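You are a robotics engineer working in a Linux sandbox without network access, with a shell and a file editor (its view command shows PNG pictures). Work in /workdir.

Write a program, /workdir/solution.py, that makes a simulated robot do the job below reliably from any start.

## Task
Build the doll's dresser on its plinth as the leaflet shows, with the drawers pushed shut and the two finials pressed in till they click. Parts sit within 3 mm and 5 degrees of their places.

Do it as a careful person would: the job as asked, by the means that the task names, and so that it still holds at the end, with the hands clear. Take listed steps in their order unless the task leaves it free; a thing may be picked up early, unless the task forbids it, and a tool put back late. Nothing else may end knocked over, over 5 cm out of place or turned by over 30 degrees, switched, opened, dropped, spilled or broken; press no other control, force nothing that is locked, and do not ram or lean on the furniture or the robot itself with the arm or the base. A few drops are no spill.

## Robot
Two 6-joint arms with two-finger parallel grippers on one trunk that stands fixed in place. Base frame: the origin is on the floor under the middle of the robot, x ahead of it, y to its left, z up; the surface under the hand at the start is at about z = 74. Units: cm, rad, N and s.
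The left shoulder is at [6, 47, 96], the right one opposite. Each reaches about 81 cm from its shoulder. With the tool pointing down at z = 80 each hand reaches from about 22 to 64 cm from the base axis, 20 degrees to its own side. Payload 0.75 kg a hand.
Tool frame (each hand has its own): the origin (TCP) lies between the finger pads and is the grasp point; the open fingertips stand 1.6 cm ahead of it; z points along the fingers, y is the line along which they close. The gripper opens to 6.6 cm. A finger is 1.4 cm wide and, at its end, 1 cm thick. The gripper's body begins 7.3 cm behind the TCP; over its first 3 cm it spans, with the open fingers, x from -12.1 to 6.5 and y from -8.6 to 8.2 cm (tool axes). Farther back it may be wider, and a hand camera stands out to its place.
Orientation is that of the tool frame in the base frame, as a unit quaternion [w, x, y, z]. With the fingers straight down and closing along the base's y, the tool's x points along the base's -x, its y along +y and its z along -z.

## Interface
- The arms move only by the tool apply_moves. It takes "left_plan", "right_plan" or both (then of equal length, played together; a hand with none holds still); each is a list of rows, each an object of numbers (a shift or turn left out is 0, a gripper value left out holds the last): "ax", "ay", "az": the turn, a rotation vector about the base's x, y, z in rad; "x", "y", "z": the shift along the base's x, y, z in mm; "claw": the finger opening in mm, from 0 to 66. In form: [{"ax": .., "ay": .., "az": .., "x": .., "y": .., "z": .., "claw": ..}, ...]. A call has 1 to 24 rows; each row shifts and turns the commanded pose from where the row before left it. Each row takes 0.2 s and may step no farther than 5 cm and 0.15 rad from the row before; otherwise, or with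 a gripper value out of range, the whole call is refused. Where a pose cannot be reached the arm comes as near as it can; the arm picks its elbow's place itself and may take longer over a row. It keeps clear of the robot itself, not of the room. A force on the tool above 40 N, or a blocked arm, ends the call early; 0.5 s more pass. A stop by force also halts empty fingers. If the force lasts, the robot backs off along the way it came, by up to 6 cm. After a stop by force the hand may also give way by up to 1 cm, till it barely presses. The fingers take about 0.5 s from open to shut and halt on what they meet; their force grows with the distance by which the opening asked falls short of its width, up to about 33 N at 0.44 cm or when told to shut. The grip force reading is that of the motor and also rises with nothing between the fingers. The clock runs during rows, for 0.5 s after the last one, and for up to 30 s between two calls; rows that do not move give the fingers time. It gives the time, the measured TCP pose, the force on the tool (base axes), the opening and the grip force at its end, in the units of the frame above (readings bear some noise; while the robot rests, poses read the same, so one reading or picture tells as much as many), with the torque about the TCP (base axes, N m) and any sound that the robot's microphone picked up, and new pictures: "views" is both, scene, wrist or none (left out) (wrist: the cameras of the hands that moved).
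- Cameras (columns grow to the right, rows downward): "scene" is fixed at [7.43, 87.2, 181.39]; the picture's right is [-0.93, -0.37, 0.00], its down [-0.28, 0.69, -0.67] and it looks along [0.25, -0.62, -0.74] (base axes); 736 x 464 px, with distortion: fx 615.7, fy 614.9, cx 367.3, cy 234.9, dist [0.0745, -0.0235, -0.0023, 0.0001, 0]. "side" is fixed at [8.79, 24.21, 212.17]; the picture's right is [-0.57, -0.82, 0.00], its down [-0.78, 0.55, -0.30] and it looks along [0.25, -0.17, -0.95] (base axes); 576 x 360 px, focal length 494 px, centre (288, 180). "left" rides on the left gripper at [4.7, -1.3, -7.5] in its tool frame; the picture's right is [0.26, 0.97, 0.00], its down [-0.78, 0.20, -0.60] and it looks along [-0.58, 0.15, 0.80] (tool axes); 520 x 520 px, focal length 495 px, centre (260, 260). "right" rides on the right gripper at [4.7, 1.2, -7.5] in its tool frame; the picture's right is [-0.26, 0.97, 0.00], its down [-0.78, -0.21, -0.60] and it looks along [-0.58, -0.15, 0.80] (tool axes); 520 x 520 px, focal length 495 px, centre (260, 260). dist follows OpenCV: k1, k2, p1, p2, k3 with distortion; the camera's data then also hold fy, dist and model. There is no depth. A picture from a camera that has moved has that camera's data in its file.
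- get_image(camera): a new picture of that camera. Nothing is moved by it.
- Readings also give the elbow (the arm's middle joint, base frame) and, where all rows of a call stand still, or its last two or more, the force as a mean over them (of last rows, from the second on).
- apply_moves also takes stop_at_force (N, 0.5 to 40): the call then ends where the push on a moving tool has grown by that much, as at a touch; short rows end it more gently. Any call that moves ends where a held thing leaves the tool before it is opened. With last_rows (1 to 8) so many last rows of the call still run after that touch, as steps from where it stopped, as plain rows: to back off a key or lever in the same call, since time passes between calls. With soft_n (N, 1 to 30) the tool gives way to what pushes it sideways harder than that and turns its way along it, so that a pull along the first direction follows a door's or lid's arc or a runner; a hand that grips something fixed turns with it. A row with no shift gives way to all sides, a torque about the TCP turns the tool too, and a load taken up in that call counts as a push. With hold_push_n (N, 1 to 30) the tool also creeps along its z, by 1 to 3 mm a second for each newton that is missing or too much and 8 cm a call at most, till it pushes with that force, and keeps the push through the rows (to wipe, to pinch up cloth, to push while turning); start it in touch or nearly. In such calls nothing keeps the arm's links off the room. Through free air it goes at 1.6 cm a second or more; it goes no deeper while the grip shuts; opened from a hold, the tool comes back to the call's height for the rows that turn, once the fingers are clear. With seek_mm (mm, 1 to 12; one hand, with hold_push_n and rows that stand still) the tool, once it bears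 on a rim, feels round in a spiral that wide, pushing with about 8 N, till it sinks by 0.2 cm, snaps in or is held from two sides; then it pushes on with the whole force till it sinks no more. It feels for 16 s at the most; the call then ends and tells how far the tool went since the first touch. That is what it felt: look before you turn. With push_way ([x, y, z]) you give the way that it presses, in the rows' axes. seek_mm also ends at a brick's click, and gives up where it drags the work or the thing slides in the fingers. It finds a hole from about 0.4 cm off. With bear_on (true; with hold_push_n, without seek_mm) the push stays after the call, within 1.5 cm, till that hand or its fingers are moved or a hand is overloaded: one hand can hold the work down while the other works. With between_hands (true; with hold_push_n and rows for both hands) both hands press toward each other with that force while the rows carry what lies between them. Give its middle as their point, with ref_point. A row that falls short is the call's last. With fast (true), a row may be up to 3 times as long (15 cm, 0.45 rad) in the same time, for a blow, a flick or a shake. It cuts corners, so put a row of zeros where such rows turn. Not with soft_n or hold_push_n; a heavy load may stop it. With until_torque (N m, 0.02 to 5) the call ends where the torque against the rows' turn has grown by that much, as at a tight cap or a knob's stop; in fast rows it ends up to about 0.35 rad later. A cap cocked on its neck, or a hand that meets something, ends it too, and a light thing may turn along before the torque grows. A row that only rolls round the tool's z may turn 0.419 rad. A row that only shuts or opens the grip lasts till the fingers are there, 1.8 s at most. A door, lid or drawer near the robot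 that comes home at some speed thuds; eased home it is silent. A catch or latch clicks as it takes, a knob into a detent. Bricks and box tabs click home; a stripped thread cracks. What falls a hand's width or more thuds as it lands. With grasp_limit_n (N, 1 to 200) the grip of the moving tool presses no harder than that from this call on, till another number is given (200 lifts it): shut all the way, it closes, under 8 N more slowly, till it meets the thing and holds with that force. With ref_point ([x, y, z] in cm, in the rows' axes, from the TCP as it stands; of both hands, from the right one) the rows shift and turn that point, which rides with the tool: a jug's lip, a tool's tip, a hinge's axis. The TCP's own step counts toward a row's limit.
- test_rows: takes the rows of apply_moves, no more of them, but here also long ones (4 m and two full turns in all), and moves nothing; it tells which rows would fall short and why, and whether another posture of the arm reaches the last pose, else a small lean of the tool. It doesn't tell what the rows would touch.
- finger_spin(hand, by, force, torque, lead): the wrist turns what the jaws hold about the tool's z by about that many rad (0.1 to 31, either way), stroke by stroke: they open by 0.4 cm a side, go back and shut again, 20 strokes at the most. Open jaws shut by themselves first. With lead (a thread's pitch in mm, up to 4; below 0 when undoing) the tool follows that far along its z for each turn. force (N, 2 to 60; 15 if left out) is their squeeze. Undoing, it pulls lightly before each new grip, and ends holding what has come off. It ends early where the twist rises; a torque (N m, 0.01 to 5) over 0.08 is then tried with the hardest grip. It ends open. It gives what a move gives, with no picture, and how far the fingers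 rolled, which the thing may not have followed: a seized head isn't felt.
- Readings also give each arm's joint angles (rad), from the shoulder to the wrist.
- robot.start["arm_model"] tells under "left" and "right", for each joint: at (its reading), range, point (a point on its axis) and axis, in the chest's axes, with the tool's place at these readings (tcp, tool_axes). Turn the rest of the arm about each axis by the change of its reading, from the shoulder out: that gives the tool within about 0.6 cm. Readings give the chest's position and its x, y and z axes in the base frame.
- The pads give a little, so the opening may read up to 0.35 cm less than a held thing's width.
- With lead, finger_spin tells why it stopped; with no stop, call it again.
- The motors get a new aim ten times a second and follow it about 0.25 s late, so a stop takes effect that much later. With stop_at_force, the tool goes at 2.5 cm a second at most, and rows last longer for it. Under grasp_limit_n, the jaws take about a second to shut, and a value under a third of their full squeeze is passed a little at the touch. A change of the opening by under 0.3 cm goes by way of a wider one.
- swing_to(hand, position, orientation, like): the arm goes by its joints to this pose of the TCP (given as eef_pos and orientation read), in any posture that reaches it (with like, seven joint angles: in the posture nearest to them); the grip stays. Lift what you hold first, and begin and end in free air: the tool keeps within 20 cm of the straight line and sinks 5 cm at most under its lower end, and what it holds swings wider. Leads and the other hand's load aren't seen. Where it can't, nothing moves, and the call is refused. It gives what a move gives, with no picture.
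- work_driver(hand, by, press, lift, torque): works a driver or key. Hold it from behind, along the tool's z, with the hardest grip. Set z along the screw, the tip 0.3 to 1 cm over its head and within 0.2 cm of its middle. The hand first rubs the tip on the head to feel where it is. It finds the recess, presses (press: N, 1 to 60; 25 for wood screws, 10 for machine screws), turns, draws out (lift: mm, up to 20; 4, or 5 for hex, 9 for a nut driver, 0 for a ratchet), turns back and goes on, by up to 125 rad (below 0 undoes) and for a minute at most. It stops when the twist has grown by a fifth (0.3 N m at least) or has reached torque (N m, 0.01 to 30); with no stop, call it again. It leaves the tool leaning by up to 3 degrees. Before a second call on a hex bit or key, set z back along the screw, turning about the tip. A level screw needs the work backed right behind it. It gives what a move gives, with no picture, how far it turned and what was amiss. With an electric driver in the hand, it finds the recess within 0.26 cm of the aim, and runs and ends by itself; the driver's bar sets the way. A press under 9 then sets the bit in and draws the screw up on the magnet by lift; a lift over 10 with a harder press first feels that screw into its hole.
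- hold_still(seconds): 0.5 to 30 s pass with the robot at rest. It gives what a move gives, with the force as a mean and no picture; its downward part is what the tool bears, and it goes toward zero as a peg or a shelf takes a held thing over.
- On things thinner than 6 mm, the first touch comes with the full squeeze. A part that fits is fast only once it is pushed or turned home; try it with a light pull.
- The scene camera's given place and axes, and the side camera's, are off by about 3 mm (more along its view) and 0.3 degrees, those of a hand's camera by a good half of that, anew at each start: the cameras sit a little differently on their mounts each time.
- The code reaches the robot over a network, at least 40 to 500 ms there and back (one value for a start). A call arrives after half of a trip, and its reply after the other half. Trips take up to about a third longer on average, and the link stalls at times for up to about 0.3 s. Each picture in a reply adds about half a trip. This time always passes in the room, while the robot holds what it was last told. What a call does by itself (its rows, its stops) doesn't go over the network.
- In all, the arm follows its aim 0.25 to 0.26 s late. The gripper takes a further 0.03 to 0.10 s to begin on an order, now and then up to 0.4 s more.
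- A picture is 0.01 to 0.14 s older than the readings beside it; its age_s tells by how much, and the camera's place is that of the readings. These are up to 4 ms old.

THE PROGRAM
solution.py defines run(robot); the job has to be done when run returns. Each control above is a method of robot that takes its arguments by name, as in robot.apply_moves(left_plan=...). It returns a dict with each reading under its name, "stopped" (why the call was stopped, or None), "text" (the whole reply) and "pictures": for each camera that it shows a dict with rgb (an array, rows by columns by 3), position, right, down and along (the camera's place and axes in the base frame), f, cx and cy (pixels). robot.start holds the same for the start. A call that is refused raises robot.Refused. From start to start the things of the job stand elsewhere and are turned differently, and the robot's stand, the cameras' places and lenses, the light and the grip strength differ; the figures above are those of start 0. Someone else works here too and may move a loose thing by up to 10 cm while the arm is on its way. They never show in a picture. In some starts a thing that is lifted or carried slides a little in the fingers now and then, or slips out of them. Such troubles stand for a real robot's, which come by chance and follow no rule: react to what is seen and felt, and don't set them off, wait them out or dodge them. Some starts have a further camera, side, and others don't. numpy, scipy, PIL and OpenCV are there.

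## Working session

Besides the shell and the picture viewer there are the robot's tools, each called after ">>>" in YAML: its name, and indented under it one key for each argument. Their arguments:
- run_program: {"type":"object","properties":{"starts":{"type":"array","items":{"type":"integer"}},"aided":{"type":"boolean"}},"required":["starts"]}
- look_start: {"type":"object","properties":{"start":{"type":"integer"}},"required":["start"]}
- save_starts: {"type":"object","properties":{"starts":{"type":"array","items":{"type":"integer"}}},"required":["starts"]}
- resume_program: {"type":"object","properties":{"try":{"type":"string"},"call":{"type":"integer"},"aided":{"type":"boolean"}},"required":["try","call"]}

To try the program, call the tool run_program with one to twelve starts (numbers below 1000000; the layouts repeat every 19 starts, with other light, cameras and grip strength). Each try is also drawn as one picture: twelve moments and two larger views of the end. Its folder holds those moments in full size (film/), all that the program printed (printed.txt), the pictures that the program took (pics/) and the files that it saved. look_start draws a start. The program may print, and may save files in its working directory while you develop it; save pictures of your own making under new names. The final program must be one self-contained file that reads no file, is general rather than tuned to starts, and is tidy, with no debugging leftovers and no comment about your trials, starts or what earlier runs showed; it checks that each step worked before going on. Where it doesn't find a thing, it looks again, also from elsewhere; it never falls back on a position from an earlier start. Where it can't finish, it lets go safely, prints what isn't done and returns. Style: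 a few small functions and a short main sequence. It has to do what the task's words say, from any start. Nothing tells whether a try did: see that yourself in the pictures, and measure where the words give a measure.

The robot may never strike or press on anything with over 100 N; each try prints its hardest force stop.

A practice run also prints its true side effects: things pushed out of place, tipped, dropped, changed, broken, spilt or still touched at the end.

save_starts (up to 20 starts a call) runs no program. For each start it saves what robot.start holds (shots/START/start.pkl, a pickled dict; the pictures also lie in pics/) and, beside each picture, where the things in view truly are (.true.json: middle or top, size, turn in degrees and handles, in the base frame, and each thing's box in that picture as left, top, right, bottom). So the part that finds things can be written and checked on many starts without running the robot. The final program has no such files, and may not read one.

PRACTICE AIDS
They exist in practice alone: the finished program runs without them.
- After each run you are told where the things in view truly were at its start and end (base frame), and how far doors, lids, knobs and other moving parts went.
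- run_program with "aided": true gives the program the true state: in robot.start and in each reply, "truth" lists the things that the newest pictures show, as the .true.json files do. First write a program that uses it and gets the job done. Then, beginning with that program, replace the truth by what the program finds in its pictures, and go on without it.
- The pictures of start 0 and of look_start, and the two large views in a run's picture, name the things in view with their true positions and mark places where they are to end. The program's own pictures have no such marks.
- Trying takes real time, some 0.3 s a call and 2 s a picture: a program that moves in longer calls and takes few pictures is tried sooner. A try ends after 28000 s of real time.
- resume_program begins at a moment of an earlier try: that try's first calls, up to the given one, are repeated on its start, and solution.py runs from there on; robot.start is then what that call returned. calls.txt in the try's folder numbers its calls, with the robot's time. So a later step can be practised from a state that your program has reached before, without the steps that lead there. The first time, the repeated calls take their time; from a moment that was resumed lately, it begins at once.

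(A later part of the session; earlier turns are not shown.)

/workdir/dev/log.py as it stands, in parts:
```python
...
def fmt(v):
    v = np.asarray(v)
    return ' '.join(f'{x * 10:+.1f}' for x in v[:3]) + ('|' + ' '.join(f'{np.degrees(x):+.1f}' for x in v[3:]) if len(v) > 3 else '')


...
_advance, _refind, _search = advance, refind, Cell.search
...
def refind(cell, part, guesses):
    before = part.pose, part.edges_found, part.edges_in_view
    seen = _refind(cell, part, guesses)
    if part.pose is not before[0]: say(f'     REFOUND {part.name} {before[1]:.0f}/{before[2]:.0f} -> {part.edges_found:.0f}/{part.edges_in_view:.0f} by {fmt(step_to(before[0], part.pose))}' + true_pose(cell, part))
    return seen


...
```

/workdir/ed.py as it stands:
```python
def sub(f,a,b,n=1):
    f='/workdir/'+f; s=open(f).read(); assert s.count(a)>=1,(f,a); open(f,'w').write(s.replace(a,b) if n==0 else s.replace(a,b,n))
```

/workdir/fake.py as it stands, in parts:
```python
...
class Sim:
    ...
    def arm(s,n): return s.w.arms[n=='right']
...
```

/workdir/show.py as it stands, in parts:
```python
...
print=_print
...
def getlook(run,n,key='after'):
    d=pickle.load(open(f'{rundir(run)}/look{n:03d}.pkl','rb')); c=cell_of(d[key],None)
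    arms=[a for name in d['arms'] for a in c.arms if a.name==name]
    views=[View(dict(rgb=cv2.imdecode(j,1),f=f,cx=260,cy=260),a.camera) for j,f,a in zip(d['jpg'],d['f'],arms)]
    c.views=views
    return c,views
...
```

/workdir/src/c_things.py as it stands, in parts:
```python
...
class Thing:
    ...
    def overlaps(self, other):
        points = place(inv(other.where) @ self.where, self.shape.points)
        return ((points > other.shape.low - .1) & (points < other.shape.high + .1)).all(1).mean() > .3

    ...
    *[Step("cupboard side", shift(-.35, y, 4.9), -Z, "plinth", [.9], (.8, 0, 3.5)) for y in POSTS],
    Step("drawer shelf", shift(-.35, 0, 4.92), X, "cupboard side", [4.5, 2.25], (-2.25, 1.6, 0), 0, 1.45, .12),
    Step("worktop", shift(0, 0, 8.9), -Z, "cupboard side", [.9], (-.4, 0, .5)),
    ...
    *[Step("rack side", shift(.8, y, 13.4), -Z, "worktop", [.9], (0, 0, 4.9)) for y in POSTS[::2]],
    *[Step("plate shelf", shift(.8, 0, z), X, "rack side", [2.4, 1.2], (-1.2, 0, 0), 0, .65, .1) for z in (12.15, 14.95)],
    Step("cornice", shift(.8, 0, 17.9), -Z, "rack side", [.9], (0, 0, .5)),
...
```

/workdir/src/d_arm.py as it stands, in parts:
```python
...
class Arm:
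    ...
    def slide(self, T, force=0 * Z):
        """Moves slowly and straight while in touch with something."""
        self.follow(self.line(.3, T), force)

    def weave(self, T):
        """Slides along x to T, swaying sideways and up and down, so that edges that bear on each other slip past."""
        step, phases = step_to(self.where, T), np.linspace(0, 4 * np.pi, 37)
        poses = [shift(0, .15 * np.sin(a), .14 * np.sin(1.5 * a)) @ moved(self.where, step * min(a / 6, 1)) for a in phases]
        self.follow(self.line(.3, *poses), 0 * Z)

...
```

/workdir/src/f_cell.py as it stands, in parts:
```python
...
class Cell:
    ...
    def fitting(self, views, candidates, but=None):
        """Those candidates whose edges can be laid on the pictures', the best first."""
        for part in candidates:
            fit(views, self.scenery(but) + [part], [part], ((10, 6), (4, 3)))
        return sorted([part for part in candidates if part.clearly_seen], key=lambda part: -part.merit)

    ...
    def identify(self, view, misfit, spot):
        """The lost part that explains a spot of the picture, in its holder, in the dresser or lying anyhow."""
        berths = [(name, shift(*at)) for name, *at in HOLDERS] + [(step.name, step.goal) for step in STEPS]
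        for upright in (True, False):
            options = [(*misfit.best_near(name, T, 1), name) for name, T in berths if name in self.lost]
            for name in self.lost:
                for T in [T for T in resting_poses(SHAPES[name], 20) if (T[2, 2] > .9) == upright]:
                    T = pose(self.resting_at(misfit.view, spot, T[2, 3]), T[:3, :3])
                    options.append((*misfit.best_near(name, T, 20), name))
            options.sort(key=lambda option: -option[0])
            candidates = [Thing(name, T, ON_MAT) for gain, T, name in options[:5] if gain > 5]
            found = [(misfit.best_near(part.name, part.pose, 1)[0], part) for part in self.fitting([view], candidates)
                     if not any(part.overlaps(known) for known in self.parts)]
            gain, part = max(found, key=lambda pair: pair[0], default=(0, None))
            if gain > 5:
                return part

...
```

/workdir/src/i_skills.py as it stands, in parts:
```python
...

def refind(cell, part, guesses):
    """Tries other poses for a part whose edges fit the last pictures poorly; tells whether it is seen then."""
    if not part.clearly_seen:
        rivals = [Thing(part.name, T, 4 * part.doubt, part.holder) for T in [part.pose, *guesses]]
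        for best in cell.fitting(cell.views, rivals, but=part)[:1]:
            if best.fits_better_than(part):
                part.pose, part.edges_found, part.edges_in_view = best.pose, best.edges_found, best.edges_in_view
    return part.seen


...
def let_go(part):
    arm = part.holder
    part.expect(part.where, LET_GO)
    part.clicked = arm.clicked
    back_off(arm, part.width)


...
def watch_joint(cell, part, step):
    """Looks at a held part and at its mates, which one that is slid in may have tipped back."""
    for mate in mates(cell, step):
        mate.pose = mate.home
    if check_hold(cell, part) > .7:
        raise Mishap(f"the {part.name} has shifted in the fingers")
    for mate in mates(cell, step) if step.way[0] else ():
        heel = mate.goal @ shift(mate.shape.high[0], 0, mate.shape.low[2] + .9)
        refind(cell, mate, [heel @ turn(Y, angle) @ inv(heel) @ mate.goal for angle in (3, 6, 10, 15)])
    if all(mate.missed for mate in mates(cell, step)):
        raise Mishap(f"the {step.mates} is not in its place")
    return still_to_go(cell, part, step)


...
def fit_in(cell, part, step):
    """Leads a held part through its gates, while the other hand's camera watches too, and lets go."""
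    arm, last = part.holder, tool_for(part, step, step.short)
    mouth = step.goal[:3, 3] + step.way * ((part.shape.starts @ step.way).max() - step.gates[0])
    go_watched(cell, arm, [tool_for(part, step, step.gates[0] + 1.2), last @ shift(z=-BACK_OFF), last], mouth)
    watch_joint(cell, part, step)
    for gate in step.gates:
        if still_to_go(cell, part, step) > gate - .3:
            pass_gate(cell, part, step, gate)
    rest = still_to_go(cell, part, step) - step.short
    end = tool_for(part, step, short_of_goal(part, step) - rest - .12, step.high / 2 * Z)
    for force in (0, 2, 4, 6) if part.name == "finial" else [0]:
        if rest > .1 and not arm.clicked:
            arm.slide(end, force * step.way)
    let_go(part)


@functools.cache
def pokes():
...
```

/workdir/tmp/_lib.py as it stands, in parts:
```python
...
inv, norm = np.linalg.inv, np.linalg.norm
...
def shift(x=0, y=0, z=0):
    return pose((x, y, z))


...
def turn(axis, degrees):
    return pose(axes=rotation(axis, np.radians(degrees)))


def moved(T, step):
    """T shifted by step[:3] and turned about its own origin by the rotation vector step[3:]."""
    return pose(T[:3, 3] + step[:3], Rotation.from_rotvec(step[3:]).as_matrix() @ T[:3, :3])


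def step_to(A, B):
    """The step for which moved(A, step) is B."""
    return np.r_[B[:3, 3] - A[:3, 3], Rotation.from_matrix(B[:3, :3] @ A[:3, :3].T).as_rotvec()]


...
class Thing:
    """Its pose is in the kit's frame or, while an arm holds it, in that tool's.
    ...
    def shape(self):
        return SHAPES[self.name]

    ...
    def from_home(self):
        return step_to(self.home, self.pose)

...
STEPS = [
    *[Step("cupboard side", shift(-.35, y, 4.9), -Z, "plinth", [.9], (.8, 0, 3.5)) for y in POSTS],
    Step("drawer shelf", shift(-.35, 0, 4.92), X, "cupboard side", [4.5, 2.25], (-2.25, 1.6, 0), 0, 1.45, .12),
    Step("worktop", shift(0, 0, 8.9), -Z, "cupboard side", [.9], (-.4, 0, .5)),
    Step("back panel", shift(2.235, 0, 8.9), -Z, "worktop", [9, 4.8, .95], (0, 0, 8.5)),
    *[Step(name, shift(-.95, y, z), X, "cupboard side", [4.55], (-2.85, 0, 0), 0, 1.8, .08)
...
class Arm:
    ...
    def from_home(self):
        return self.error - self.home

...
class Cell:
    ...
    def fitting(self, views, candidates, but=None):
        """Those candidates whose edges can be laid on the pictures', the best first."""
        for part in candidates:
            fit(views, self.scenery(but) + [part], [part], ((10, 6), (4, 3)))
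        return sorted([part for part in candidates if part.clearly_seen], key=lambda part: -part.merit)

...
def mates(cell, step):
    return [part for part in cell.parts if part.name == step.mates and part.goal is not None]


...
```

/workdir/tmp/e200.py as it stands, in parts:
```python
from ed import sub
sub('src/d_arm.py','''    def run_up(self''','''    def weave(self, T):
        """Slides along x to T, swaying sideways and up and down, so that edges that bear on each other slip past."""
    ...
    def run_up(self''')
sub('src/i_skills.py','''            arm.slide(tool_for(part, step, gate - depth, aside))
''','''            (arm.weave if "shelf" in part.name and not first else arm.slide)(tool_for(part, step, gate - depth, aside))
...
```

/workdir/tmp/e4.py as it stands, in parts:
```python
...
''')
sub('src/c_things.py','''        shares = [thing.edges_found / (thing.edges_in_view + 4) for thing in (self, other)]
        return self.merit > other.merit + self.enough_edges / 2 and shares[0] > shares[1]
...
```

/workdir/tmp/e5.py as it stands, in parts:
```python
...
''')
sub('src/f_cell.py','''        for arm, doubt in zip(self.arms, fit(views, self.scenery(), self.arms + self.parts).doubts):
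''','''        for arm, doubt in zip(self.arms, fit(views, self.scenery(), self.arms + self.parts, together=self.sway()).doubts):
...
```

View /workdir/tmp/a.png

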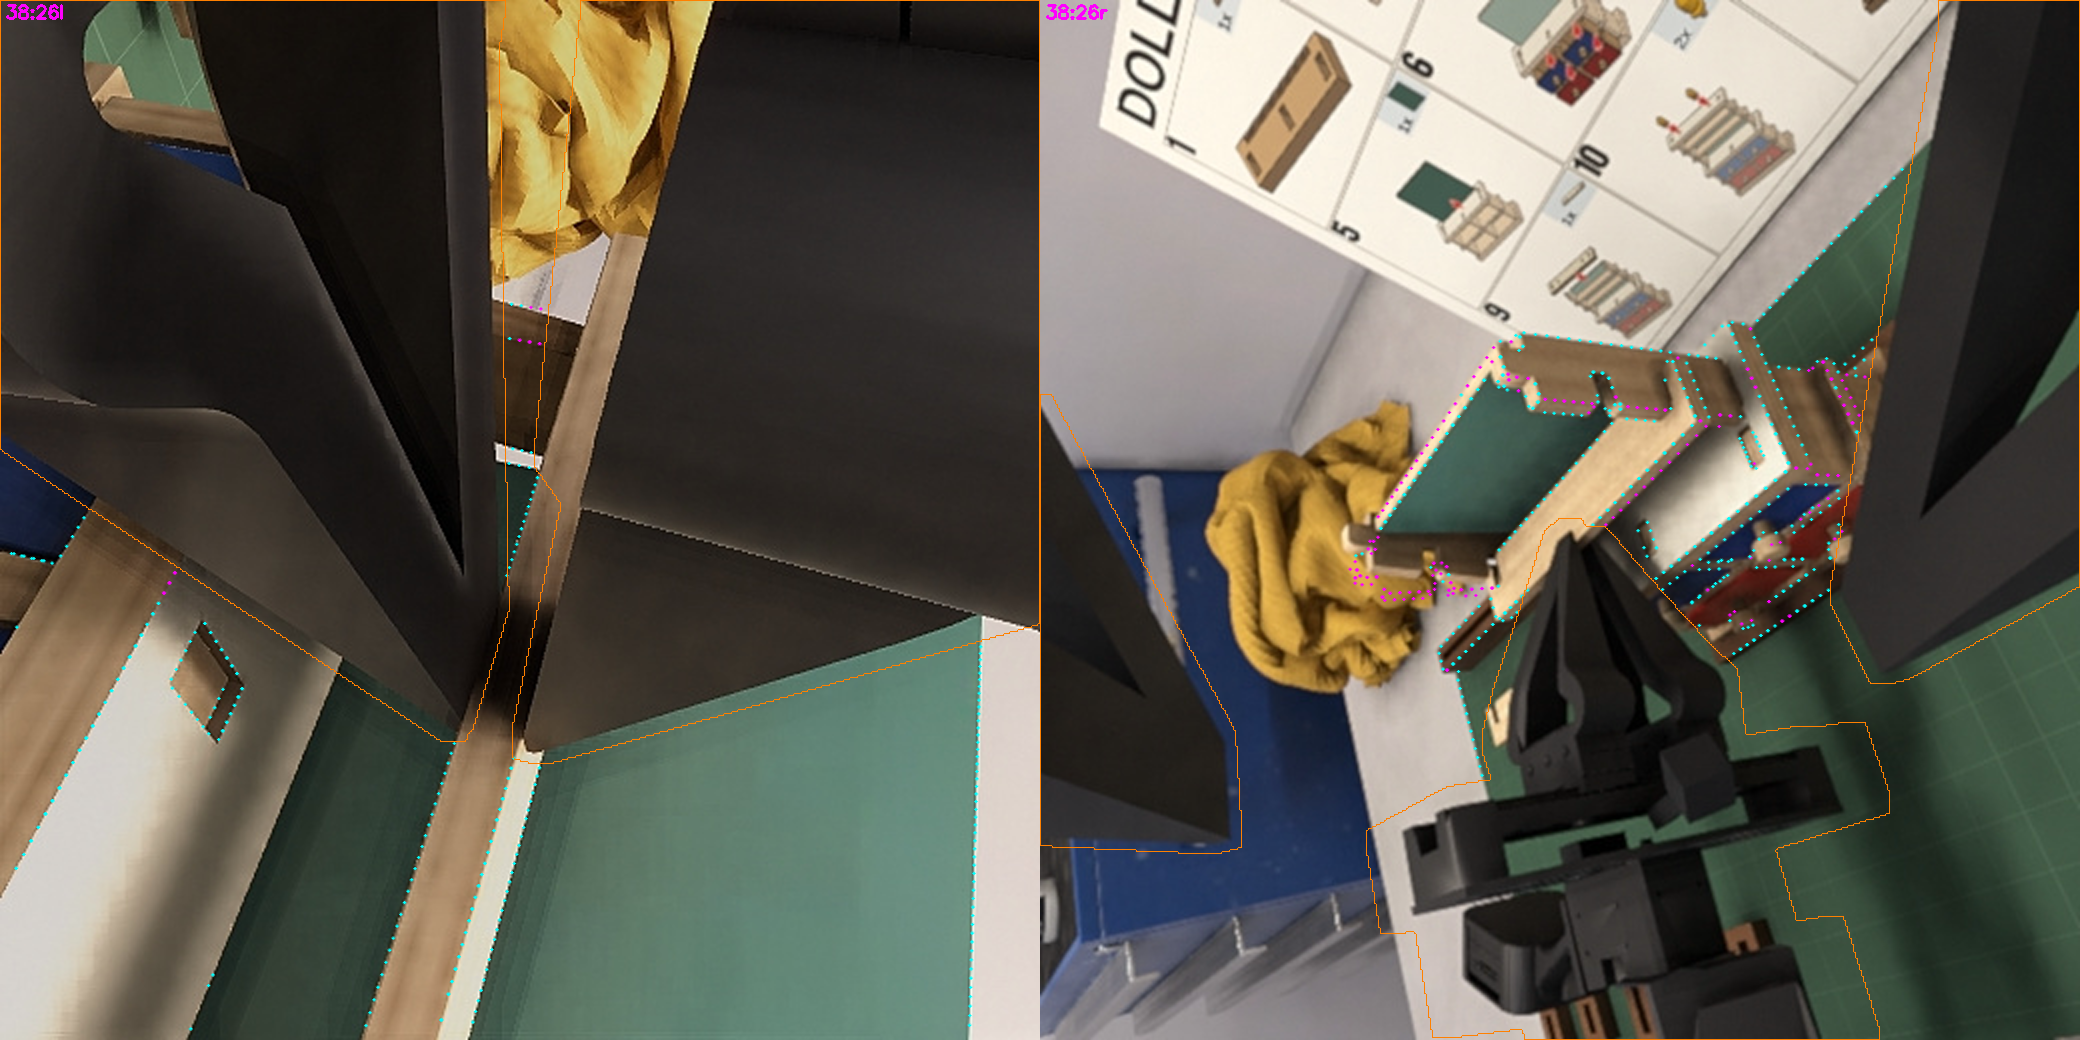

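```bash
cd /workdir; cat show.py | head -40; cat > tmp/t85.py <<'E'
import sys; sys.path.insert(0,'/workdir')
from show import *
for n in map(int,sys.argv[2:]):
    c,views=getlook(sys.argv[1],n,'after')
    c.views=views
    step=STEPS[12]
    for mate in mates(c,step):
        print(n,mate.goal[:3,3],mate.edges_found,mate.edges_in_view,mate.enough_edges, fmt(mate.from_home()))
        heel = mate.goal @ shift(mate.shape.high[0], 0, mate.shape.low[2] + .9)
        for angle in (3,6,10,15):
            r=Thing(mate.name,heel @ turn(Y, angle) @ inv(heel) @ mate.goal,4*mate.doubt)
            c.fitting(views,[r],but=mate)
            print('   ',angle,round(r.edges_found),round(r.edges_in_view),fmt(step_to(mate.goal,r.pose)))
E
python3 tmp/t85.py 020_start38 26 6 14 22
```

```text
"""show.py RUN n1 n2 ... : overlays of looks (after fit); -b before; -r raw"""
from lib import *
import glob
exec(open('/workdir/dev/log.py').read().split('_look, _photo')[0])
print=_print
def rundir(r): return sorted(glob.glob(f'/workdir/runs/{r}*'))[0]
def getlook(run,n,key='after'):
    d=pickle.load(open(f'{rundir(run)}/look{n:03d}.pkl','rb')); c=cell_of(d[key],None)
    arms=[a for name in d['arms'] for a in c.arms if a.name==name]
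    views=[View(dict(rgb=cv2.imdecode(j,1),f=f,cx=260,cy=260),a.camera) for j,f,a in zip(d['jpg'],d['f'],arms)]
    c.views=views
    return c,views
def getstate(run,i): return cell_of(pickle.load(open(f'{rundir(run)}/state{i:02d}.pkl','rb'))['state'],None)
if __name__=='__main__':
    a=sys.argv[2:]; ns=[int(x) for x in a if x[0]!='-']; ims=[];lab=[]; k=2 if '-2' in a else 1
    for n in ns:
        c,views=getlook(sys.argv[1],n,'before' if '-b' in a else 'after')
        for v in views:
            ims.append(np.rot90(up(v.rgb,k),2) if '-r' in a else overlay(v,c.scenery(),k)); lab.append(f'{n}{v.camera.holder.name[0]}')
    sheet('a',ims,min(len(ims),3 if k==1 else 2),lab)
26 [ 0.8 -6.2 13.4] 55.744084728178045 61.600084728178 20 +0.3 -0.1 -0.1|+0.8 +0.1 +0.1
    3 58 66 -0.0 -0.4 -0.1|+0.5 +0.6 +0.3
    6 34 67 +3.6 +3.7 +1.1|-3.9 +4.7 -0.1
    10 13 68 +6.0 +3.6 +1.4|-1.0 +9.6 -0.0
    15 6 72 +10.6 +1.5 +1.8|+0.9 +15.4 +0.1
26 [ 0.8  6.2 13.4] 14.187999999999999 45.37620916011148 20 +1.2 -1.1 +0.1|-0.8 +0.2 +0.1
    3 13 45 +2.5 -0.9 +0.7|-1.1 +2.7 +0.2
    6 19 41 +6.5 -1.3 +1.5|+1.6 +8.1 +0.5
    10 25 47 +7.0 -0.7 +1.3|+0.4 +9.3 +0.3
    15 16 40 +10.8 +0.7 +1.7|-0.7 +14.3 +0.4
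6 [ 0.8 -6.2 13.4] 11.858335817830982 67.53632478582136 20 +1.8 -1.1 +0.2|+0.3 +1.0 +0.0
    3 60 71 +4.9 -1.7 +1.4|+3.0 +6.2 +0.4
    6 64 75 +4.9 -1.6 +1.1|+2.5 +6.9 +0.4
    10 62 71 +5.2 -1.3 +0.7|+2.1 +7.5 +0.4
    15 35 71 +9.7 +2.7 +1.6|-3.7 +13.9 -0.1
6 [ 0.8  6.2 13.4] 18.662277176373976 45.44420059804511 20 +1.8 -0.4 +0.1|+1.0 +1.0 +0.2
    3 20 42 +2.4 -0.8 +0.5|+1.3 +3.4 +0.5
    6 19 43 +2.7 -0.7 +0.5|+0.7 +4.3 +0.5
    10 14 38 +6.9 +1.1 +1.5|-0.4 +9.7 +0.2
    15 11 37 +10.3 +2.6 +1.8|-1.5 +14.3 +0.0
14 [ 0.8 -6.2 13.4] 38.96747114785209 66.58199594973532 20 +1.7 -0.8 +0.2|+2.2 +1.7 +0.1
    3 63 68 +2.8 +0.5 +0.8|+0.3 +4.4 +0.4
    6 62 67 +3.0 +0.6 +0.6|+0.0 +4.8 +0.4
    10 34 67 +6.9 +4.6 +1.7|-4.2 +9.0 -0.3
    15 13 71 +10.2 +4.1 +1.8|-0.9 +14.8 -0.1
14 [ 0.8  6.2 13.4] 13.920000000000002 42.894519268730775 20 +1.5 +0.0 +0.1|+0.6 +0.7 +0.1
    3 23 41 +2.9 +0.1 +0.8|+0.2 +4.2 +0.3
    6 20 38 +3.2 +0.4 +0.8|-0.2 +4.9 +0.3
    10 15 38 +6.6 +1.4 +1.4|-0.1 +9.5 +0.2
    15 8 39 +10.3 +2.6 +1.8|-0.7 +14.5 +0.0
22 [ 0.8 -6.2 13.4] 54.355856009532815 62.89953195878338 20 +3.1 -1.6 +0.2|+3.0 +2.2 +0.1
    3 61 69 +2.4 -2.3 +0.5|+2.7 +3.1 +0.5
    6 58 65 +2.5 -2.2 +0.3|+2.5 +3.5 +0.5
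    10 36 71 +6.4 +1.6 +1.4|-3.1 +9.1 +0.0
    15 21 73 +9.4 +1.7 +1.5|-1.5 +14.4 -0.0
22 [ 0.8  6.2 13.4] 25.251422958306755 43.36342295830672 20 +3.0 -1.4 +0.1|+2.1 +1.8 +0.1
    3 26 44 +2.4 -2.1 +0.3|+2.1 +2.6 +0.4
    6 20 42 +3.6 -1.9 +0.6|+1.6 +5.1 +0.4
    10 16 37 +7.2 -0.1 +1.4|-0.2 +9.7 +0.2
    15 12 40 +10.5 +1.8 +1.8|-2.1 +14.1 +0.0
```

```bash
cd /workdir; cat > tmp/e201.py <<'E'
from ed import sub
sub('src/d_arm.py','''        step, phases = step_to(self.where, T), np.linspace(0, 4 * np.pi, 37)
        poses = [shift(0, .15 * np.sin(a), .14 * np.sin(1.5 * a)) @ moved(self.where, step * min(a / 6, 1)) for a in phases]
''','''        step, phases = step_to(self.where, T), np.linspace(0, 2 * np.pi, 46)
        poses = [shift(0, .21 * np.sin(2 * a), .19 * np.sin(4.5 * a)) @ moved(self.where, step * min(a / 2.5, 1)) for a in phases]
''')
sub('src/c_things.py','0, 1.45, .12)','0, 1.45, .08)')
sub('src/c_things.py','0, .65, .1)','0, .65, .07)')
sub('src/f_cell.py','''        """Those candidates whose edges can be laid on the pictures', the best first."""
''','''        """Lays the edges of candidates for a part on the pictures', and sorts them, the best first."""
''')
sub('src/f_cell.py','sorted([part for part in candidates if part.clearly_seen], key=lambda part: -part.merit)','sorted(candidates, key=lambda part: -part.merit)')
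sub('src/f_cell.py','''                     if not any(part.overlaps(known) for known in self.parts)]''','''                     if part.clearly_seen and not any(part.overlaps(known) for known in self.parts)]''')
sub('src/i_skills.py','''def refind(cell, part, guesses):''','''def refind(cell, part, guesses, clearly=True):''')
sub('src/i_skills.py','''        for best in cell.fitting(cell.views, rivals, but=part)[:1]:
''','''        rivals = [rival for rival in cell.fitting(cell.views, rivals, but=part) if rival.clearly_seen or rival.seen and not clearly]
        for best in rivals[:1]:
''')
sub('src/i_skills.py','for angle in (3, 6, 10, 15)])','for angle in (3, 6, 9, 12, 15)], clearly=False)')
sub('src/i_skills.py','''    for force in (0, 2, 4, 6) if part.name == "finial" else [0]:
        if rest > .1 and not arm.clicked:
            arm.slide(end, force * step.way)
    let_go(part)''','''    if rest > .1 and not arm.clicked:
        (arm.weave if "shelf" in part.name else arm.slide)(end)
    for force in (2, 4, 6) if part.name == "finial" else ():
        if not arm.clicked:
            arm.slide(end, force * step.way)
    let_go(part)''')
sub('dev/log.py','def refind(cell, part, guesses):','def refind(cell, part, guesses, **k):')
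sub('dev/log.py','_refind(cell, part, guesses)','_refind(cell, part, guesses, **k)')
E
PYTHONPATH=. python3 tmp/e201.py; grep -n "fitting" src/*.py; python3 build.py dev/log.py dev/few.py; head -30 fake.py; (python3 fake.py 0 > tmp/f0.txt 2>&1 &) ; (python3 fake.py 3 > tmp/f3.txt 2>&1 &); sed -n 1,225p src/h_plan.py
```

```text
src/e_vision.py:162:    """For each edge point the best fitting edge of the picture within radius pixels, and its strength."""
src/f_cell.py:175:    def fitting(self, views, candidates, but=None):
src/f_cell.py:201:            found = [(misfit.best_near(part.name, part.pose, 1)[0], part) for part in self.fitting([view], candidates)
src/i_skills.py:57:        rivals = [rival for rival in cell.fitting(cell.views, rivals, but=part) if rival.clearly_seen or rival.seen and not clearly]
2200 lines
"""fake.py START [drop=K] [first=I]: runs the logged build on a purely kinematic stand-in (catches exceptions)"""
import os,sys,shutil; os.environ['OMP_NUM_THREADS']='1'; os.environ['OPENBLAS_NUM_THREADS']='1'
sys.path.insert(0,'/workdir')
import build as _b
from tools import load,truth
ARGS=dict(a.split('=') for a in sys.argv[2:]); S=int(sys.argv[1])
START,TRUTH=load(S),truth(S)
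src=_b.source(['/workdir/dev/log.py']); f=f'/workdir/tmp/_fake{S}.py'; open(f,'w').write(src)
out=f'/workdir/runs/fake{S}_start{S}'; shutil.rmtree(out,ignore_errors=True); os.makedirs(out); os.chdir(out)
exec(compile(src,f,'exec'))
cv2.setNumThreads(1); FRICTION*=0; SAG_BY_LEVER*=0; STIFFNESS*=30
OFF={0:(0,0),8:(0,0),11:(0,0),1:(-5,0),3:(0,5),15:(0,5),17:(0,5),4:(-5,10),6:(5,10),7:(0,-5),16:(0,-5),18:(5,0)}
o=OFF.get(S%19,(-5,-5)); O=np.array([54+o[0],7.5+o[1],76.5])
class Sim:
    class Refused(Exception): pass
    def __init__(s):
        s.start=START; s.kit=shift(*O); s.w=Cell(s,s.kit); s.t=0; s.grips=0; s.moves=0
        for t in TRUTH:
            if 'doll' in t['name']: s.w.parts.append(Thing(t['name'].replace('doll ',''),shift(*(np.array(t['centre'])-O+(0,0,.03)))@turn(Z,t['yaw']+90),ON_MAT))
        s.cmd={a.name:a.where for a in s.w.arms}; s.also={}
    def reply(s,extra=''):
        r=dict(t=s.t,stopped=None,text='t: 0'+extra)
        for a in s.w.arms:
            r.update({a.name+'_joint angles':np.insert(a.reading,2,0).round(3),a.name+'_eef_pos':place(s.kit,a.where[:3,3]).round(2),a.name+'_opening':round(a.opening,2),a.name+'_ft_force':[0,0,0],a.name+'_grip_force':0})
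        return r
    def put(s,a):
        q=a.solve(s.cmd[a.name])
        if not np.isfinite(q).all():
            old=JOINT_STOPS.copy(); JOINT_STOPS[:]+=[[-.2],[.2]]; q=a.solve(s.cmd[a.name]); JOINT_STOPS[:]=old
        a.reading=q+1.0*a.sag(q); a.where=a.tool(a.reading)

# ---------------------------------------------------------------- choosing grips

def pinch(axis, width, xs, ys, zs, cost=0):
    """Places at which a part may be pinched along an axis, its width there, and what such a grip costs."""
    return [(axis, width, spot, cost) for spot in itertools.product(xs, ys, zs)]


def both(*values):
    return sorted({sign * value for value in values for sign in (1, -1)})


PINCHES = {
    "cupboard side": pinch(Y, .6, (-1.2, 0, 1.2), [0], both(1.2, 2.3)) + pinch(X, 4.5, [0], [0], both(1.5), 2),
    "rack side": pinch(Y, .6, both(0, .3), [0], (-2.5, .15, 2.7)) + pinch(X, 2.4, [0], [0], (-2.5, .15, 2.8), 2),
    "drawer shelf": pinch(X, 4.5, [0], both(1.5, 1.8, 2.1, 4.4, 4.8), [0]) + pinch(X, 4.5, [0], both(3.1), [.45], 1.5),
    "worktop": pinch(X, 5.8, [0], both(0, 1.5, 4.7, 6), [0]) + pinch(X, 5.8, [0], both(0, 3, 4.5), [.3], .5),
    "cornice": pinch(X, 3.7, [0], both(0, 1.5, 4.7, 6), [0]) + pinch(X, 3.7, [0], both(0, 1.5, 3, 4.5, 6), [.3], .5),
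    "plate shelf": pinch(X, 2.4, [0], both(0, 1.5, 4.8), [0]) + pinch(Z, .6, [-.9], both(0, 1.5, 3), [0], .3)
    + pinch(Z, .6, [-.5], both(0, 1.5, 3), [0]),
    "back panel": pinch(X, .5, [0], both(0, 3.8), both(6.8)) + pinch(X, .5, [0], both(3.8), both(3)),
    **dict.fromkeys(DRAWERS, pinch(Y, 5.5, (-1.2, -.7, .6), [0], (-.3, .5)) + pinch(X, 4.5, [.65], both(1.9), (-.3, .5), .5)),
    "finial": pinch(Y, 1.4, [0], [0], [.05]) + pinch(Y, 1.4, [0], [0], [.3], 1) + pinch(Y, 1.4, [0], [0], [.55], 2),
}
PAD = np.array([0, 0, 1.])
BACK_OFF, PUT_DOWN_COST, HANDOVER_COST = 3.5, 3, 3

Grips = collections.namedtuple("Grips", "tool width cost")
Berth = collections.namedtuple("Berth", "pose way length")
Leg = collections.namedtuple("Leg", "arm tool width")
Plan = collections.namedtuple("Plan", "cost part leg then")


def clear_of(width):
    return np.minimum(width + 1, OPEN)


def spins(name):
    """The turns about its own axis that leave a part looking the same."""
    return turn(Z, np.arange(0, 360, 20 if name == "finial" else 360))


def skew(name, tool):
    """The turn that would lay the fingers flat on a part, for poses of the tool in the part's frame."""
    return np.cross(tool[..., :3, 1], np.round(tool[..., :3, 1])) * (name != "finial")


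@functools.cache
def grips_for(name, askew):
    """The tool's poses in the part's frame at which the fingers can pinch it, squarely or also askew."""
    found, leans = [], [(np.eye(3), 0)]
    if askew and name == "back panel":
        leans += [(rotation(axis, angle), 3) for axis in (Y, Z) for angle in (-.13, .13)]
    elif askew:
        leans += [(rotation(Z, angle), 2 + 10 * abs(angle)) for angle in both(.12, .24, .3, .35)]
    for axis, width, spot, cost in PINCHES[name]:
        for side, angle, (lean, more) in itertools.product((1, -1), np.radians(range(0, 360, 6)), leans):
            along = rotation(axis, angle) @ np.roll(axis, 1)
            T = pose(spot, lean @ np.c_[np.cross(side * axis, along), side * axis, along]) @ shift(*-PAD)
            found.append((T, width, cost + more + .06 * norm(spot)))
    tool, width, cost = map(np.array, zip(*found))
    in_tool = place(inv(tool), SHAPES[name].points)
    depth = np.where(abs(in_tool[..., 0]) < 2, -in_tool[..., 2], 0).max(1).clip(0)
    return Grips(tool[depth < 4.5], width[depth < 4.5], (cost + .1 * depth)[depth < 4.5])


def grips_and_start(cell, part, berth, askew):
    """The grips on a part, and what each costs each arm to begin with; a held part has its present grip alone."""
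    grips, turns = grips_for(part.name, askew), spins(part.name)
    grips = grips._replace(cost=grips.cost + cell.setbacks * dice.random(len(grips.cost)))
    if part.holder:
        grips = Grips(*[np.concatenate([column, [now]]) for column, now in zip(grips, (inv(part.pose), part.width, 0))])
    present = np.tile(np.arange(len(grips.tool)) == len(grips.tool) - 1, len(turns))
    grips = Grips((turns[:, None] @ grips.tool).reshape(-1, 4, 4), *np.tile(grips[1:], len(turns)))
    if part.holder:
        return grips, {arm: np.where(present & (arm is part.holder), 0, np.inf) for arm in cell.arms}
    return grips, {arm: berth_costs(arm, part.name, berth, grips, cell.obstacles(but=part)) for arm in cell.arms}


def however_spun(part, costs):
    count = len(spins(part.name))
    return {arm: np.tile(cost.reshape(count, -1).min(0), count) for arm, cost in costs.items()}


def berth_costs(arm, name, berth, grips, things=None, among=True, opening=OPEN):
    """What each grip costs for taking a part from a berth or bringing it there; without things, by reach alone."""
    cost, tried = np.full(len(grips.tool), np.inf), np.flatnonzero(np.broadcast_to(among, len(grips.tool)))
    tried = tried[np.isfinite(strain(arm.solve(berth.pose @ grips.tool[tried])))]
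    at, width = berth.pose @ grips.tool[tried], grips.width[tried]
    visits = [(at @ shift(z=-BACK_OFF), np.maximum(opening, clear_of(width))), (at @ shift(z=-1.5), clear_of(width)), (at, clear_of(width))]
    visits += [(shift(*-berth.way * berth.length * share) @ at, width) for share in (.3, .6, 1)]
    q = arm.solve(np.array([T for T, _ in visits]))
    looking_up = np.maximum((at @ arm.camera.pose)[:, 2, 2] + .4, 0)
    cost[tried] = strain(q).max(0) + looking_up + arm.dislike(at) + np.where(np.ptp(np.nan_to_num(q), axis=0).max(1) < 1.5, 0, np.inf)
    for k in (2, 0, 5, 1, 3, 4) if things else ():
        left = np.isfinite(cost[tried])
        gaps = room_for_arm(arm, q[k, left], visits[k][1][left], things + [Thing(name, berth.pose)] * (k < 3))
        cost[tried[left]] += tightness(gaps, -.2, .6) / 2 + 2 * (gaps < .03)
    return cost


def free_berths(cell, part, liking):
    """Places on the mat where the part could be laid down, at the three spots with most room and liking."""
    spots = np.array([(x, y, 1) for x in range(-17, 6) for y in range(-30, 31)], float)
    things, berths = cell.obstacles(but=part), []
    holders = SHAPES["mat"].boxes[1:]
    space = norm(np.maximum(abs(spots[:, None] - holders.mean(2)) - np.ptp(holders, axis=2) / 2, 0), axis=2).min(1)
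    merit = np.minimum(space, room(spots[:, None], 0, things[2:], 7)) + liking(spots)
    for _ in range(3):
        spot = spots[merit.argmax()]
        merit[norm(spots - spot, axis=1) < 6] = -np.inf
        for T in resting_poses(part.shape, 30):
            T = shift(*spot[:2]) @ T
            points = np.maximum(place(T, part.shape.points), (-np.inf, -np.inf, .6))[None]
            if on_mat(points, -.5) and room(points, 0, things[:2]) > .5 and room(points, 0, things[2:]) > 1.4:
                berths.append(Berth(T, -Z, 3.5))
    return berths


def handover_costs(giver, taker, grips, given, taken):
    """What it costs for the two hands to hold the part at once, for each pair of grips."""
    balls = [hand_balls(arm, grips.tool[which], clear_of(grips.width[which])) for arm, which in ((giver, given), (taker, taken))]
    facing = grips.tool[given, :3, 2] @ grips.tool[taken, :3, 2].T
    return HANDOVER_COST + tightness(ball_gaps(*balls), 1.2, 3.5) + np.where(facing < .5, abs(facing + .2), np.inf)


def one_more_leg(cell, part, grips, to_go, so_far, berths):
    """The cost to the goal of each arm and grip, if the part is regripped once more, and how that is done."""
    costs = {arm: np.full(len(grips.tool), np.inf) for arm in cell.arms}
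    how = {arm: np.full(len(grips.tool), None) for arm in cell.arms}

    def offer(arm, cost, ways):
        for index in np.flatnonzero(cost + grips.cost < costs[arm]):
            costs[arm][index], how[arm][index] = cost[index] + grips.cost[index], ways(index)

    for giver in cell.arms:
        taker, given = giver.other, np.flatnonzero(np.isfinite(so_far[giver]))
        taken = np.argsort(to_go[taker])[:min(400, np.isfinite(to_go[taker]).sum())]
        if len(given) and len(taken) and part.name != "finial":
            pairs = np.full((len(grips.tool), len(taken)), np.inf)
            for some in np.array_split(given, len(given) // 100 + 1):
                pairs[some] = handover_costs(giver, taker, grips, some, taken) + to_go[taker][taken]
            best = taken[pairs.argmin(1)]
            offer(giver, pairs.min(1), lambda index: Leg(taker, grips.tool[best[index]], grips.width[best[index]]))

    def by_way_of(berth, things):
        downward = (berth.pose @ grips.tool)[:, 2, 2] < -.3
        onward = min((berth_costs(arm, part.name, berth, grips, things, downward & np.isfinite(to_go[arm])) + to_go[arm]).min()
                     for arm in cell.arms)
        return {arm: PUT_DOWN_COST + onward + berth_costs(
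            arm, part.name, berth, grips, things, downward & np.isfinite(so_far[arm] + onward)) for arm in cell.arms}

    hopes = [min((cost + so_far[arm]).min() for arm, cost in by_way_of(berth, None).items()) for berth in berths]
    for k in np.argsort(hopes)[:min(12, np.isfinite(hopes).sum())]:
        for arm, cost in by_way_of(berths[k], cell.obstacles(but=part)).items():
            offer(arm, cost, lambda index: berths[k])
    return costs, how


def way_up(part):
    return Berth(part.where, -Z, max(2.2, 3.5 - place(part.where, part.shape.starts)[:, 2].min()))


def way_out(part, step):
    """The berth in which a part lies: it comes out of the dresser as it went in, and else upward."""
    offset = part.where[:3, 3] - step.goal[:3, 3]
    if norm(np.cross(offset, step.way)) < .8 and -offset @ step.way < step.gates[0]:
        return Berth(part.where, step.way, step.gates[0] + 1 + offset @ step.way)
    return way_up(part)


def plan(cell, part, step, askew=False):
    """The cheapest way of a part to its goal: the grip to begin with, and what to do with it:
    a Leg to hand it over to, a Berth to lay it in, or None to fit it in."""
    grips, so_far = grips_and_start(cell, part, way_out(part, step), askew)
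    goal = Berth(shift(*-step.way * step.short) @ step.goal, step.way, step.gates[0] + 1.2 - step.short)
    off_line = norm(np.cross(place(grips.tool, PAD[None])[:, 0], step.way), axis=1)
    on_edges = (norm(skew(part.name, grips.tool), axis=1) > .06) & (grips.width > 2)
    unsteady = grips.cost + .2 * off_line + 8 * on_edges
    to_go = {arm: unsteady + berth_costs(arm, part.name, goal, grips, cell.obstacles(but=part), opening=0)
             + 2 * strain(arm.solve(shift(*-goal.way * goal.length) @ goal.pose @ grips.tool)) for arm in cell.arms}
    how, options = {arm: np.full(len(grips.tool), None) for arm in cell.arms}, []
    for legs in (1, 2, 3):
        for arm, cost in (to_go if part.holder else however_spun(part, to_go)).items():
            k = (so_far[arm] + cost).argmin()
            options.append(Plan(so_far[arm][k] + cost[k], part, Leg(arm, grips.tool[k], grips.width[k]), how[arm][k]))
        best = min(options, key=lambda option: option.cost)
        if best.cost < 3.5 * legs + 1 or legs == 3:
            return best
        if legs == 1:
            later = however_spun(part, to_go)
            berths = free_berths(cell, part, lambda at: -.15 * np.max([norm(at - arm.base[:3, 3], axis=1) for arm in cell.arms], 0))
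        else:
            anyhow = {arm: np.zeros(len(grips.tool)) for arm in cell.arms}
            later = however_spun(part, one_more_leg(cell, part, grips, later, anyhow, berths)[0])
        to_go, how = one_more_leg(cell, part, grips, later, so_far, berths)


def plan_aside(cell, part):
    """The cheapest way to be rid of a part: laid down, upright if it can be, away from here and from the
    dresser's front, or else let go as it hangs from the fingers, just over the mat."""
    grips, so_far = grips_and_start(cell, part, way_up(part), False)
    berths = free_berths(cell, part, lambda at: np.minimum(abs(at[:, 1]), norm(at - part.where[:3, 3], axis=1)).clip(0, 16) / 2)
    choices = [(4 * (berth.pose[2, 2] < .9), berth) for berth in berths]
    for berth in berths[::3] if part.holder else ():
        axes = (turn(Z, dice.uniform(0, 360)) @ turn(Y, 180) @ part.pose)[:3, :3]
        choices.append((20, berth._replace(pose=pose((*berth.pose[:2, 3], .6 - (part.shape.starts @ axes[2]).min()), axes))))
    options = [Plan(np.inf, part, None, None)]
    for (more, berth), arm in itertools.product(choices, cell.arms):
        cost = more + so_far[arm] + grips.cost + berth_costs(
            arm, part.name, berth, grips, cell.obstacles(but=part), np.isfinite(so_far[arm]))
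        options.append(Plan(cost.min(), part, Leg(arm, grips.tool[cost.argmin()], grips.width[cost.argmin()]), berth))
    return min(options, key=lambda option: option.cost)


def in_the_way(cell, parts, step):
    """A loose thing on the mat without which one of these parts could be brought to its goal."""
    known = cell.parts
    lying = [thing for thing in known if thing.doubt is ON_MAT and thing not in parts]
    for thing in sorted(lying, key=lambda thing: norm(thing.where[:2, 3] - (-8, 0))):
        cell.parts = [part for part in known if part is not thing]
        cost = min(plan(cell, part, step).cost for part in parts)
        cell.parts = known
        if np.isfinite(cost):
            return thing
```

```bash
cd /workdir; grep -h "MISSED" runs/019_start*/log.txt runs/020*/log.txt | grep -o "MISSED [a-z]* [a-z]*" | sort | uniq -c; for s in 39 40 43 45 56; do grep -H "MISSED" runs/019_start$s/log.txt | sed 's/|.* all/ all/' | cut -c6-160; done; sleep 100; tail -2 tmp/f0.txt tmp/f3.txt
```

```text
      2 MISSED back panel
     27 MISSED blue drawer
      4 MISSED cornice 
     15 MISSED cupboard side
      3 MISSED drawer shelf
     22 MISSED finial 
     49 MISSED plate shelf
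      1 MISSED plinth 
     15 MISSED rack side
      2 MISSED red drawer
      5 MISSED worktop 
019_start39/log.txt:[123 305s]  look22 l -0.5 -0.0 +0.0 all 720/844 MISSED cupboard side 19/72
019_start39/log.txt:[524 1336s]  look92 l -0.1 -0.1 -0.3 all 801/985 MISSED plate shelf 29/125
019_start39/log.txt:[585 1492s]  look102 l +0.3 +0.4 -0.4 all 887/1180 MISSED plate shelf 20/122 MISSED plate shelf 31/126
019_start39/log.txt:[590 1500s]  look103 l -0.3 +0.1 -0.1 all 829/1114 MISSED plate shelf 24/118 MISSED plate shelf 26/126
019_start39/log.txt:[597 1510s]  look104 l +0.1 +0.1 -0.2 all 1006/1325 MISSED plate shelf 23/120 MISSED plate shelf 40/129
019_start40/log.txt:[232 514s]  look43 l +0.5 +1.6 -0.5 all 700/1058 MISSED red drawer 74/371
019_start40/log.txt:[489 1119s]  look90 l -0.2 -0.3 -0.2 all 761/922 MISSED rack side 9/47
019_start40/log.txt:[548 1285s]  look99 l -0.1 -0.1 -0.2 all 733/936 MISSED plate shelf 5/114
019_start40/log.txt:[582 1368s]  look105 l +0.8 -0.1 +1.7 all 866/1076 MISSED plate shelf 22/67
019_start40/log.txt:[586 1374s]  look106 l -0.0 +0.1 +0.1 all 800/986 MISSED plate shelf 20/65
019_start43/log.txt:[556 1380s]  look95 l -0.1 +0.2 -0.2 all 803/965 MISSED plate shelf 40/120
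019_start43/log.txt:[564 1394s]  look97 l +0.3 +0.3 +0.2 all 799/968 MISSED plate shelf 37/132
019_start43/log.txt:[572 1408s]  look99 l +0.2 +0.2 +0.1 all 806/978 MISSED plate shelf 33/127
019_start43/log.txt:[616 1505s]  look107 l +0.2 -0.1 -0.5 all 1046/1239 MISSED plate shelf 26/82 MISSED plate shelf 22/79
019_start43/log.txt:[622 1514s]  look108 l +0.2 +0.0 +0.0 all 1272/1484 MISSED plate shelf 20/84 MISSED plate shelf 24/81
019_start43/log.txt:[663 1636s]  look115 l -0.6 -0.4 -0.0 all 1160/1350 MISSED plate shelf 25/107
019_start43/log.txt:[669 1647s]  look116 l -0.0 -0.3 +0.4 all 1038/1199 MISSED plate shelf 28/102
019_start43/log.txt:[676 1658s]  look117 l -0.0 +0.1 -0.1 all 1279/1459 MISSED plate shelf 31/108
019_start45/log.txt:[149 325s]  look25 l -0.3 +0.0 -0.4 all 793/1047 MISSED cupboard side 29/116
019_start45/log.txt:[503 1108s]  look85 l -0.3 +0.1 +0.1 all 684/909 MISSED rack side 6/45 MISSED rack side 33/105
019_start45/log.txt:[553 1240s]  look93 l -0.3 -0.2 -0.4 all 648/814 MISSED plate shelf 25/119
019_start45/log.txt:[561 1254s]  look95 l +0.2 +0.2 +0.1 all 701/859 MISSED plate shelf 49/140
019_start56/log.txt:[202 423s]  look41 l +0.2 -0.4 -0.0 all 1108/1273 MISSED cupboard side 21/66
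019_start56/log.txt:[206 430s]  look42 l -0.1 +0.3 -0.2 all 956/1119 MISSED cupboard side 31/114
019_start56/log.txt:[209 435s]  look43 l -0.1 +0.1 -0.4 all 938/1124 MISSED cupboard side 24/123
019_start56/log.txt:[611 1393s]  look115 l +0.9 +0.0 +0.3 all 495/926 MISSED cupboard side 17/49 MISSED plate shelf 5/165
019_start56/log.txt:[616 1408s]  look116 l +0.1 +0.3 -0.8 all 1669/2091 MISSED plate shelf 14/225
019_start56/log.txt:[652 1524s]  look124 l -1.4 +0.2 -0.5 all 881/1051 MISSED plate shelf 15/48
019_start56/log.txt:[681 1595s]  look129 l -0.7 +0.5 -2.5 all 326/635 MISSED rack side 10/75 MISSED blue drawer 4/62tail: option used in invalid context -- 2
```

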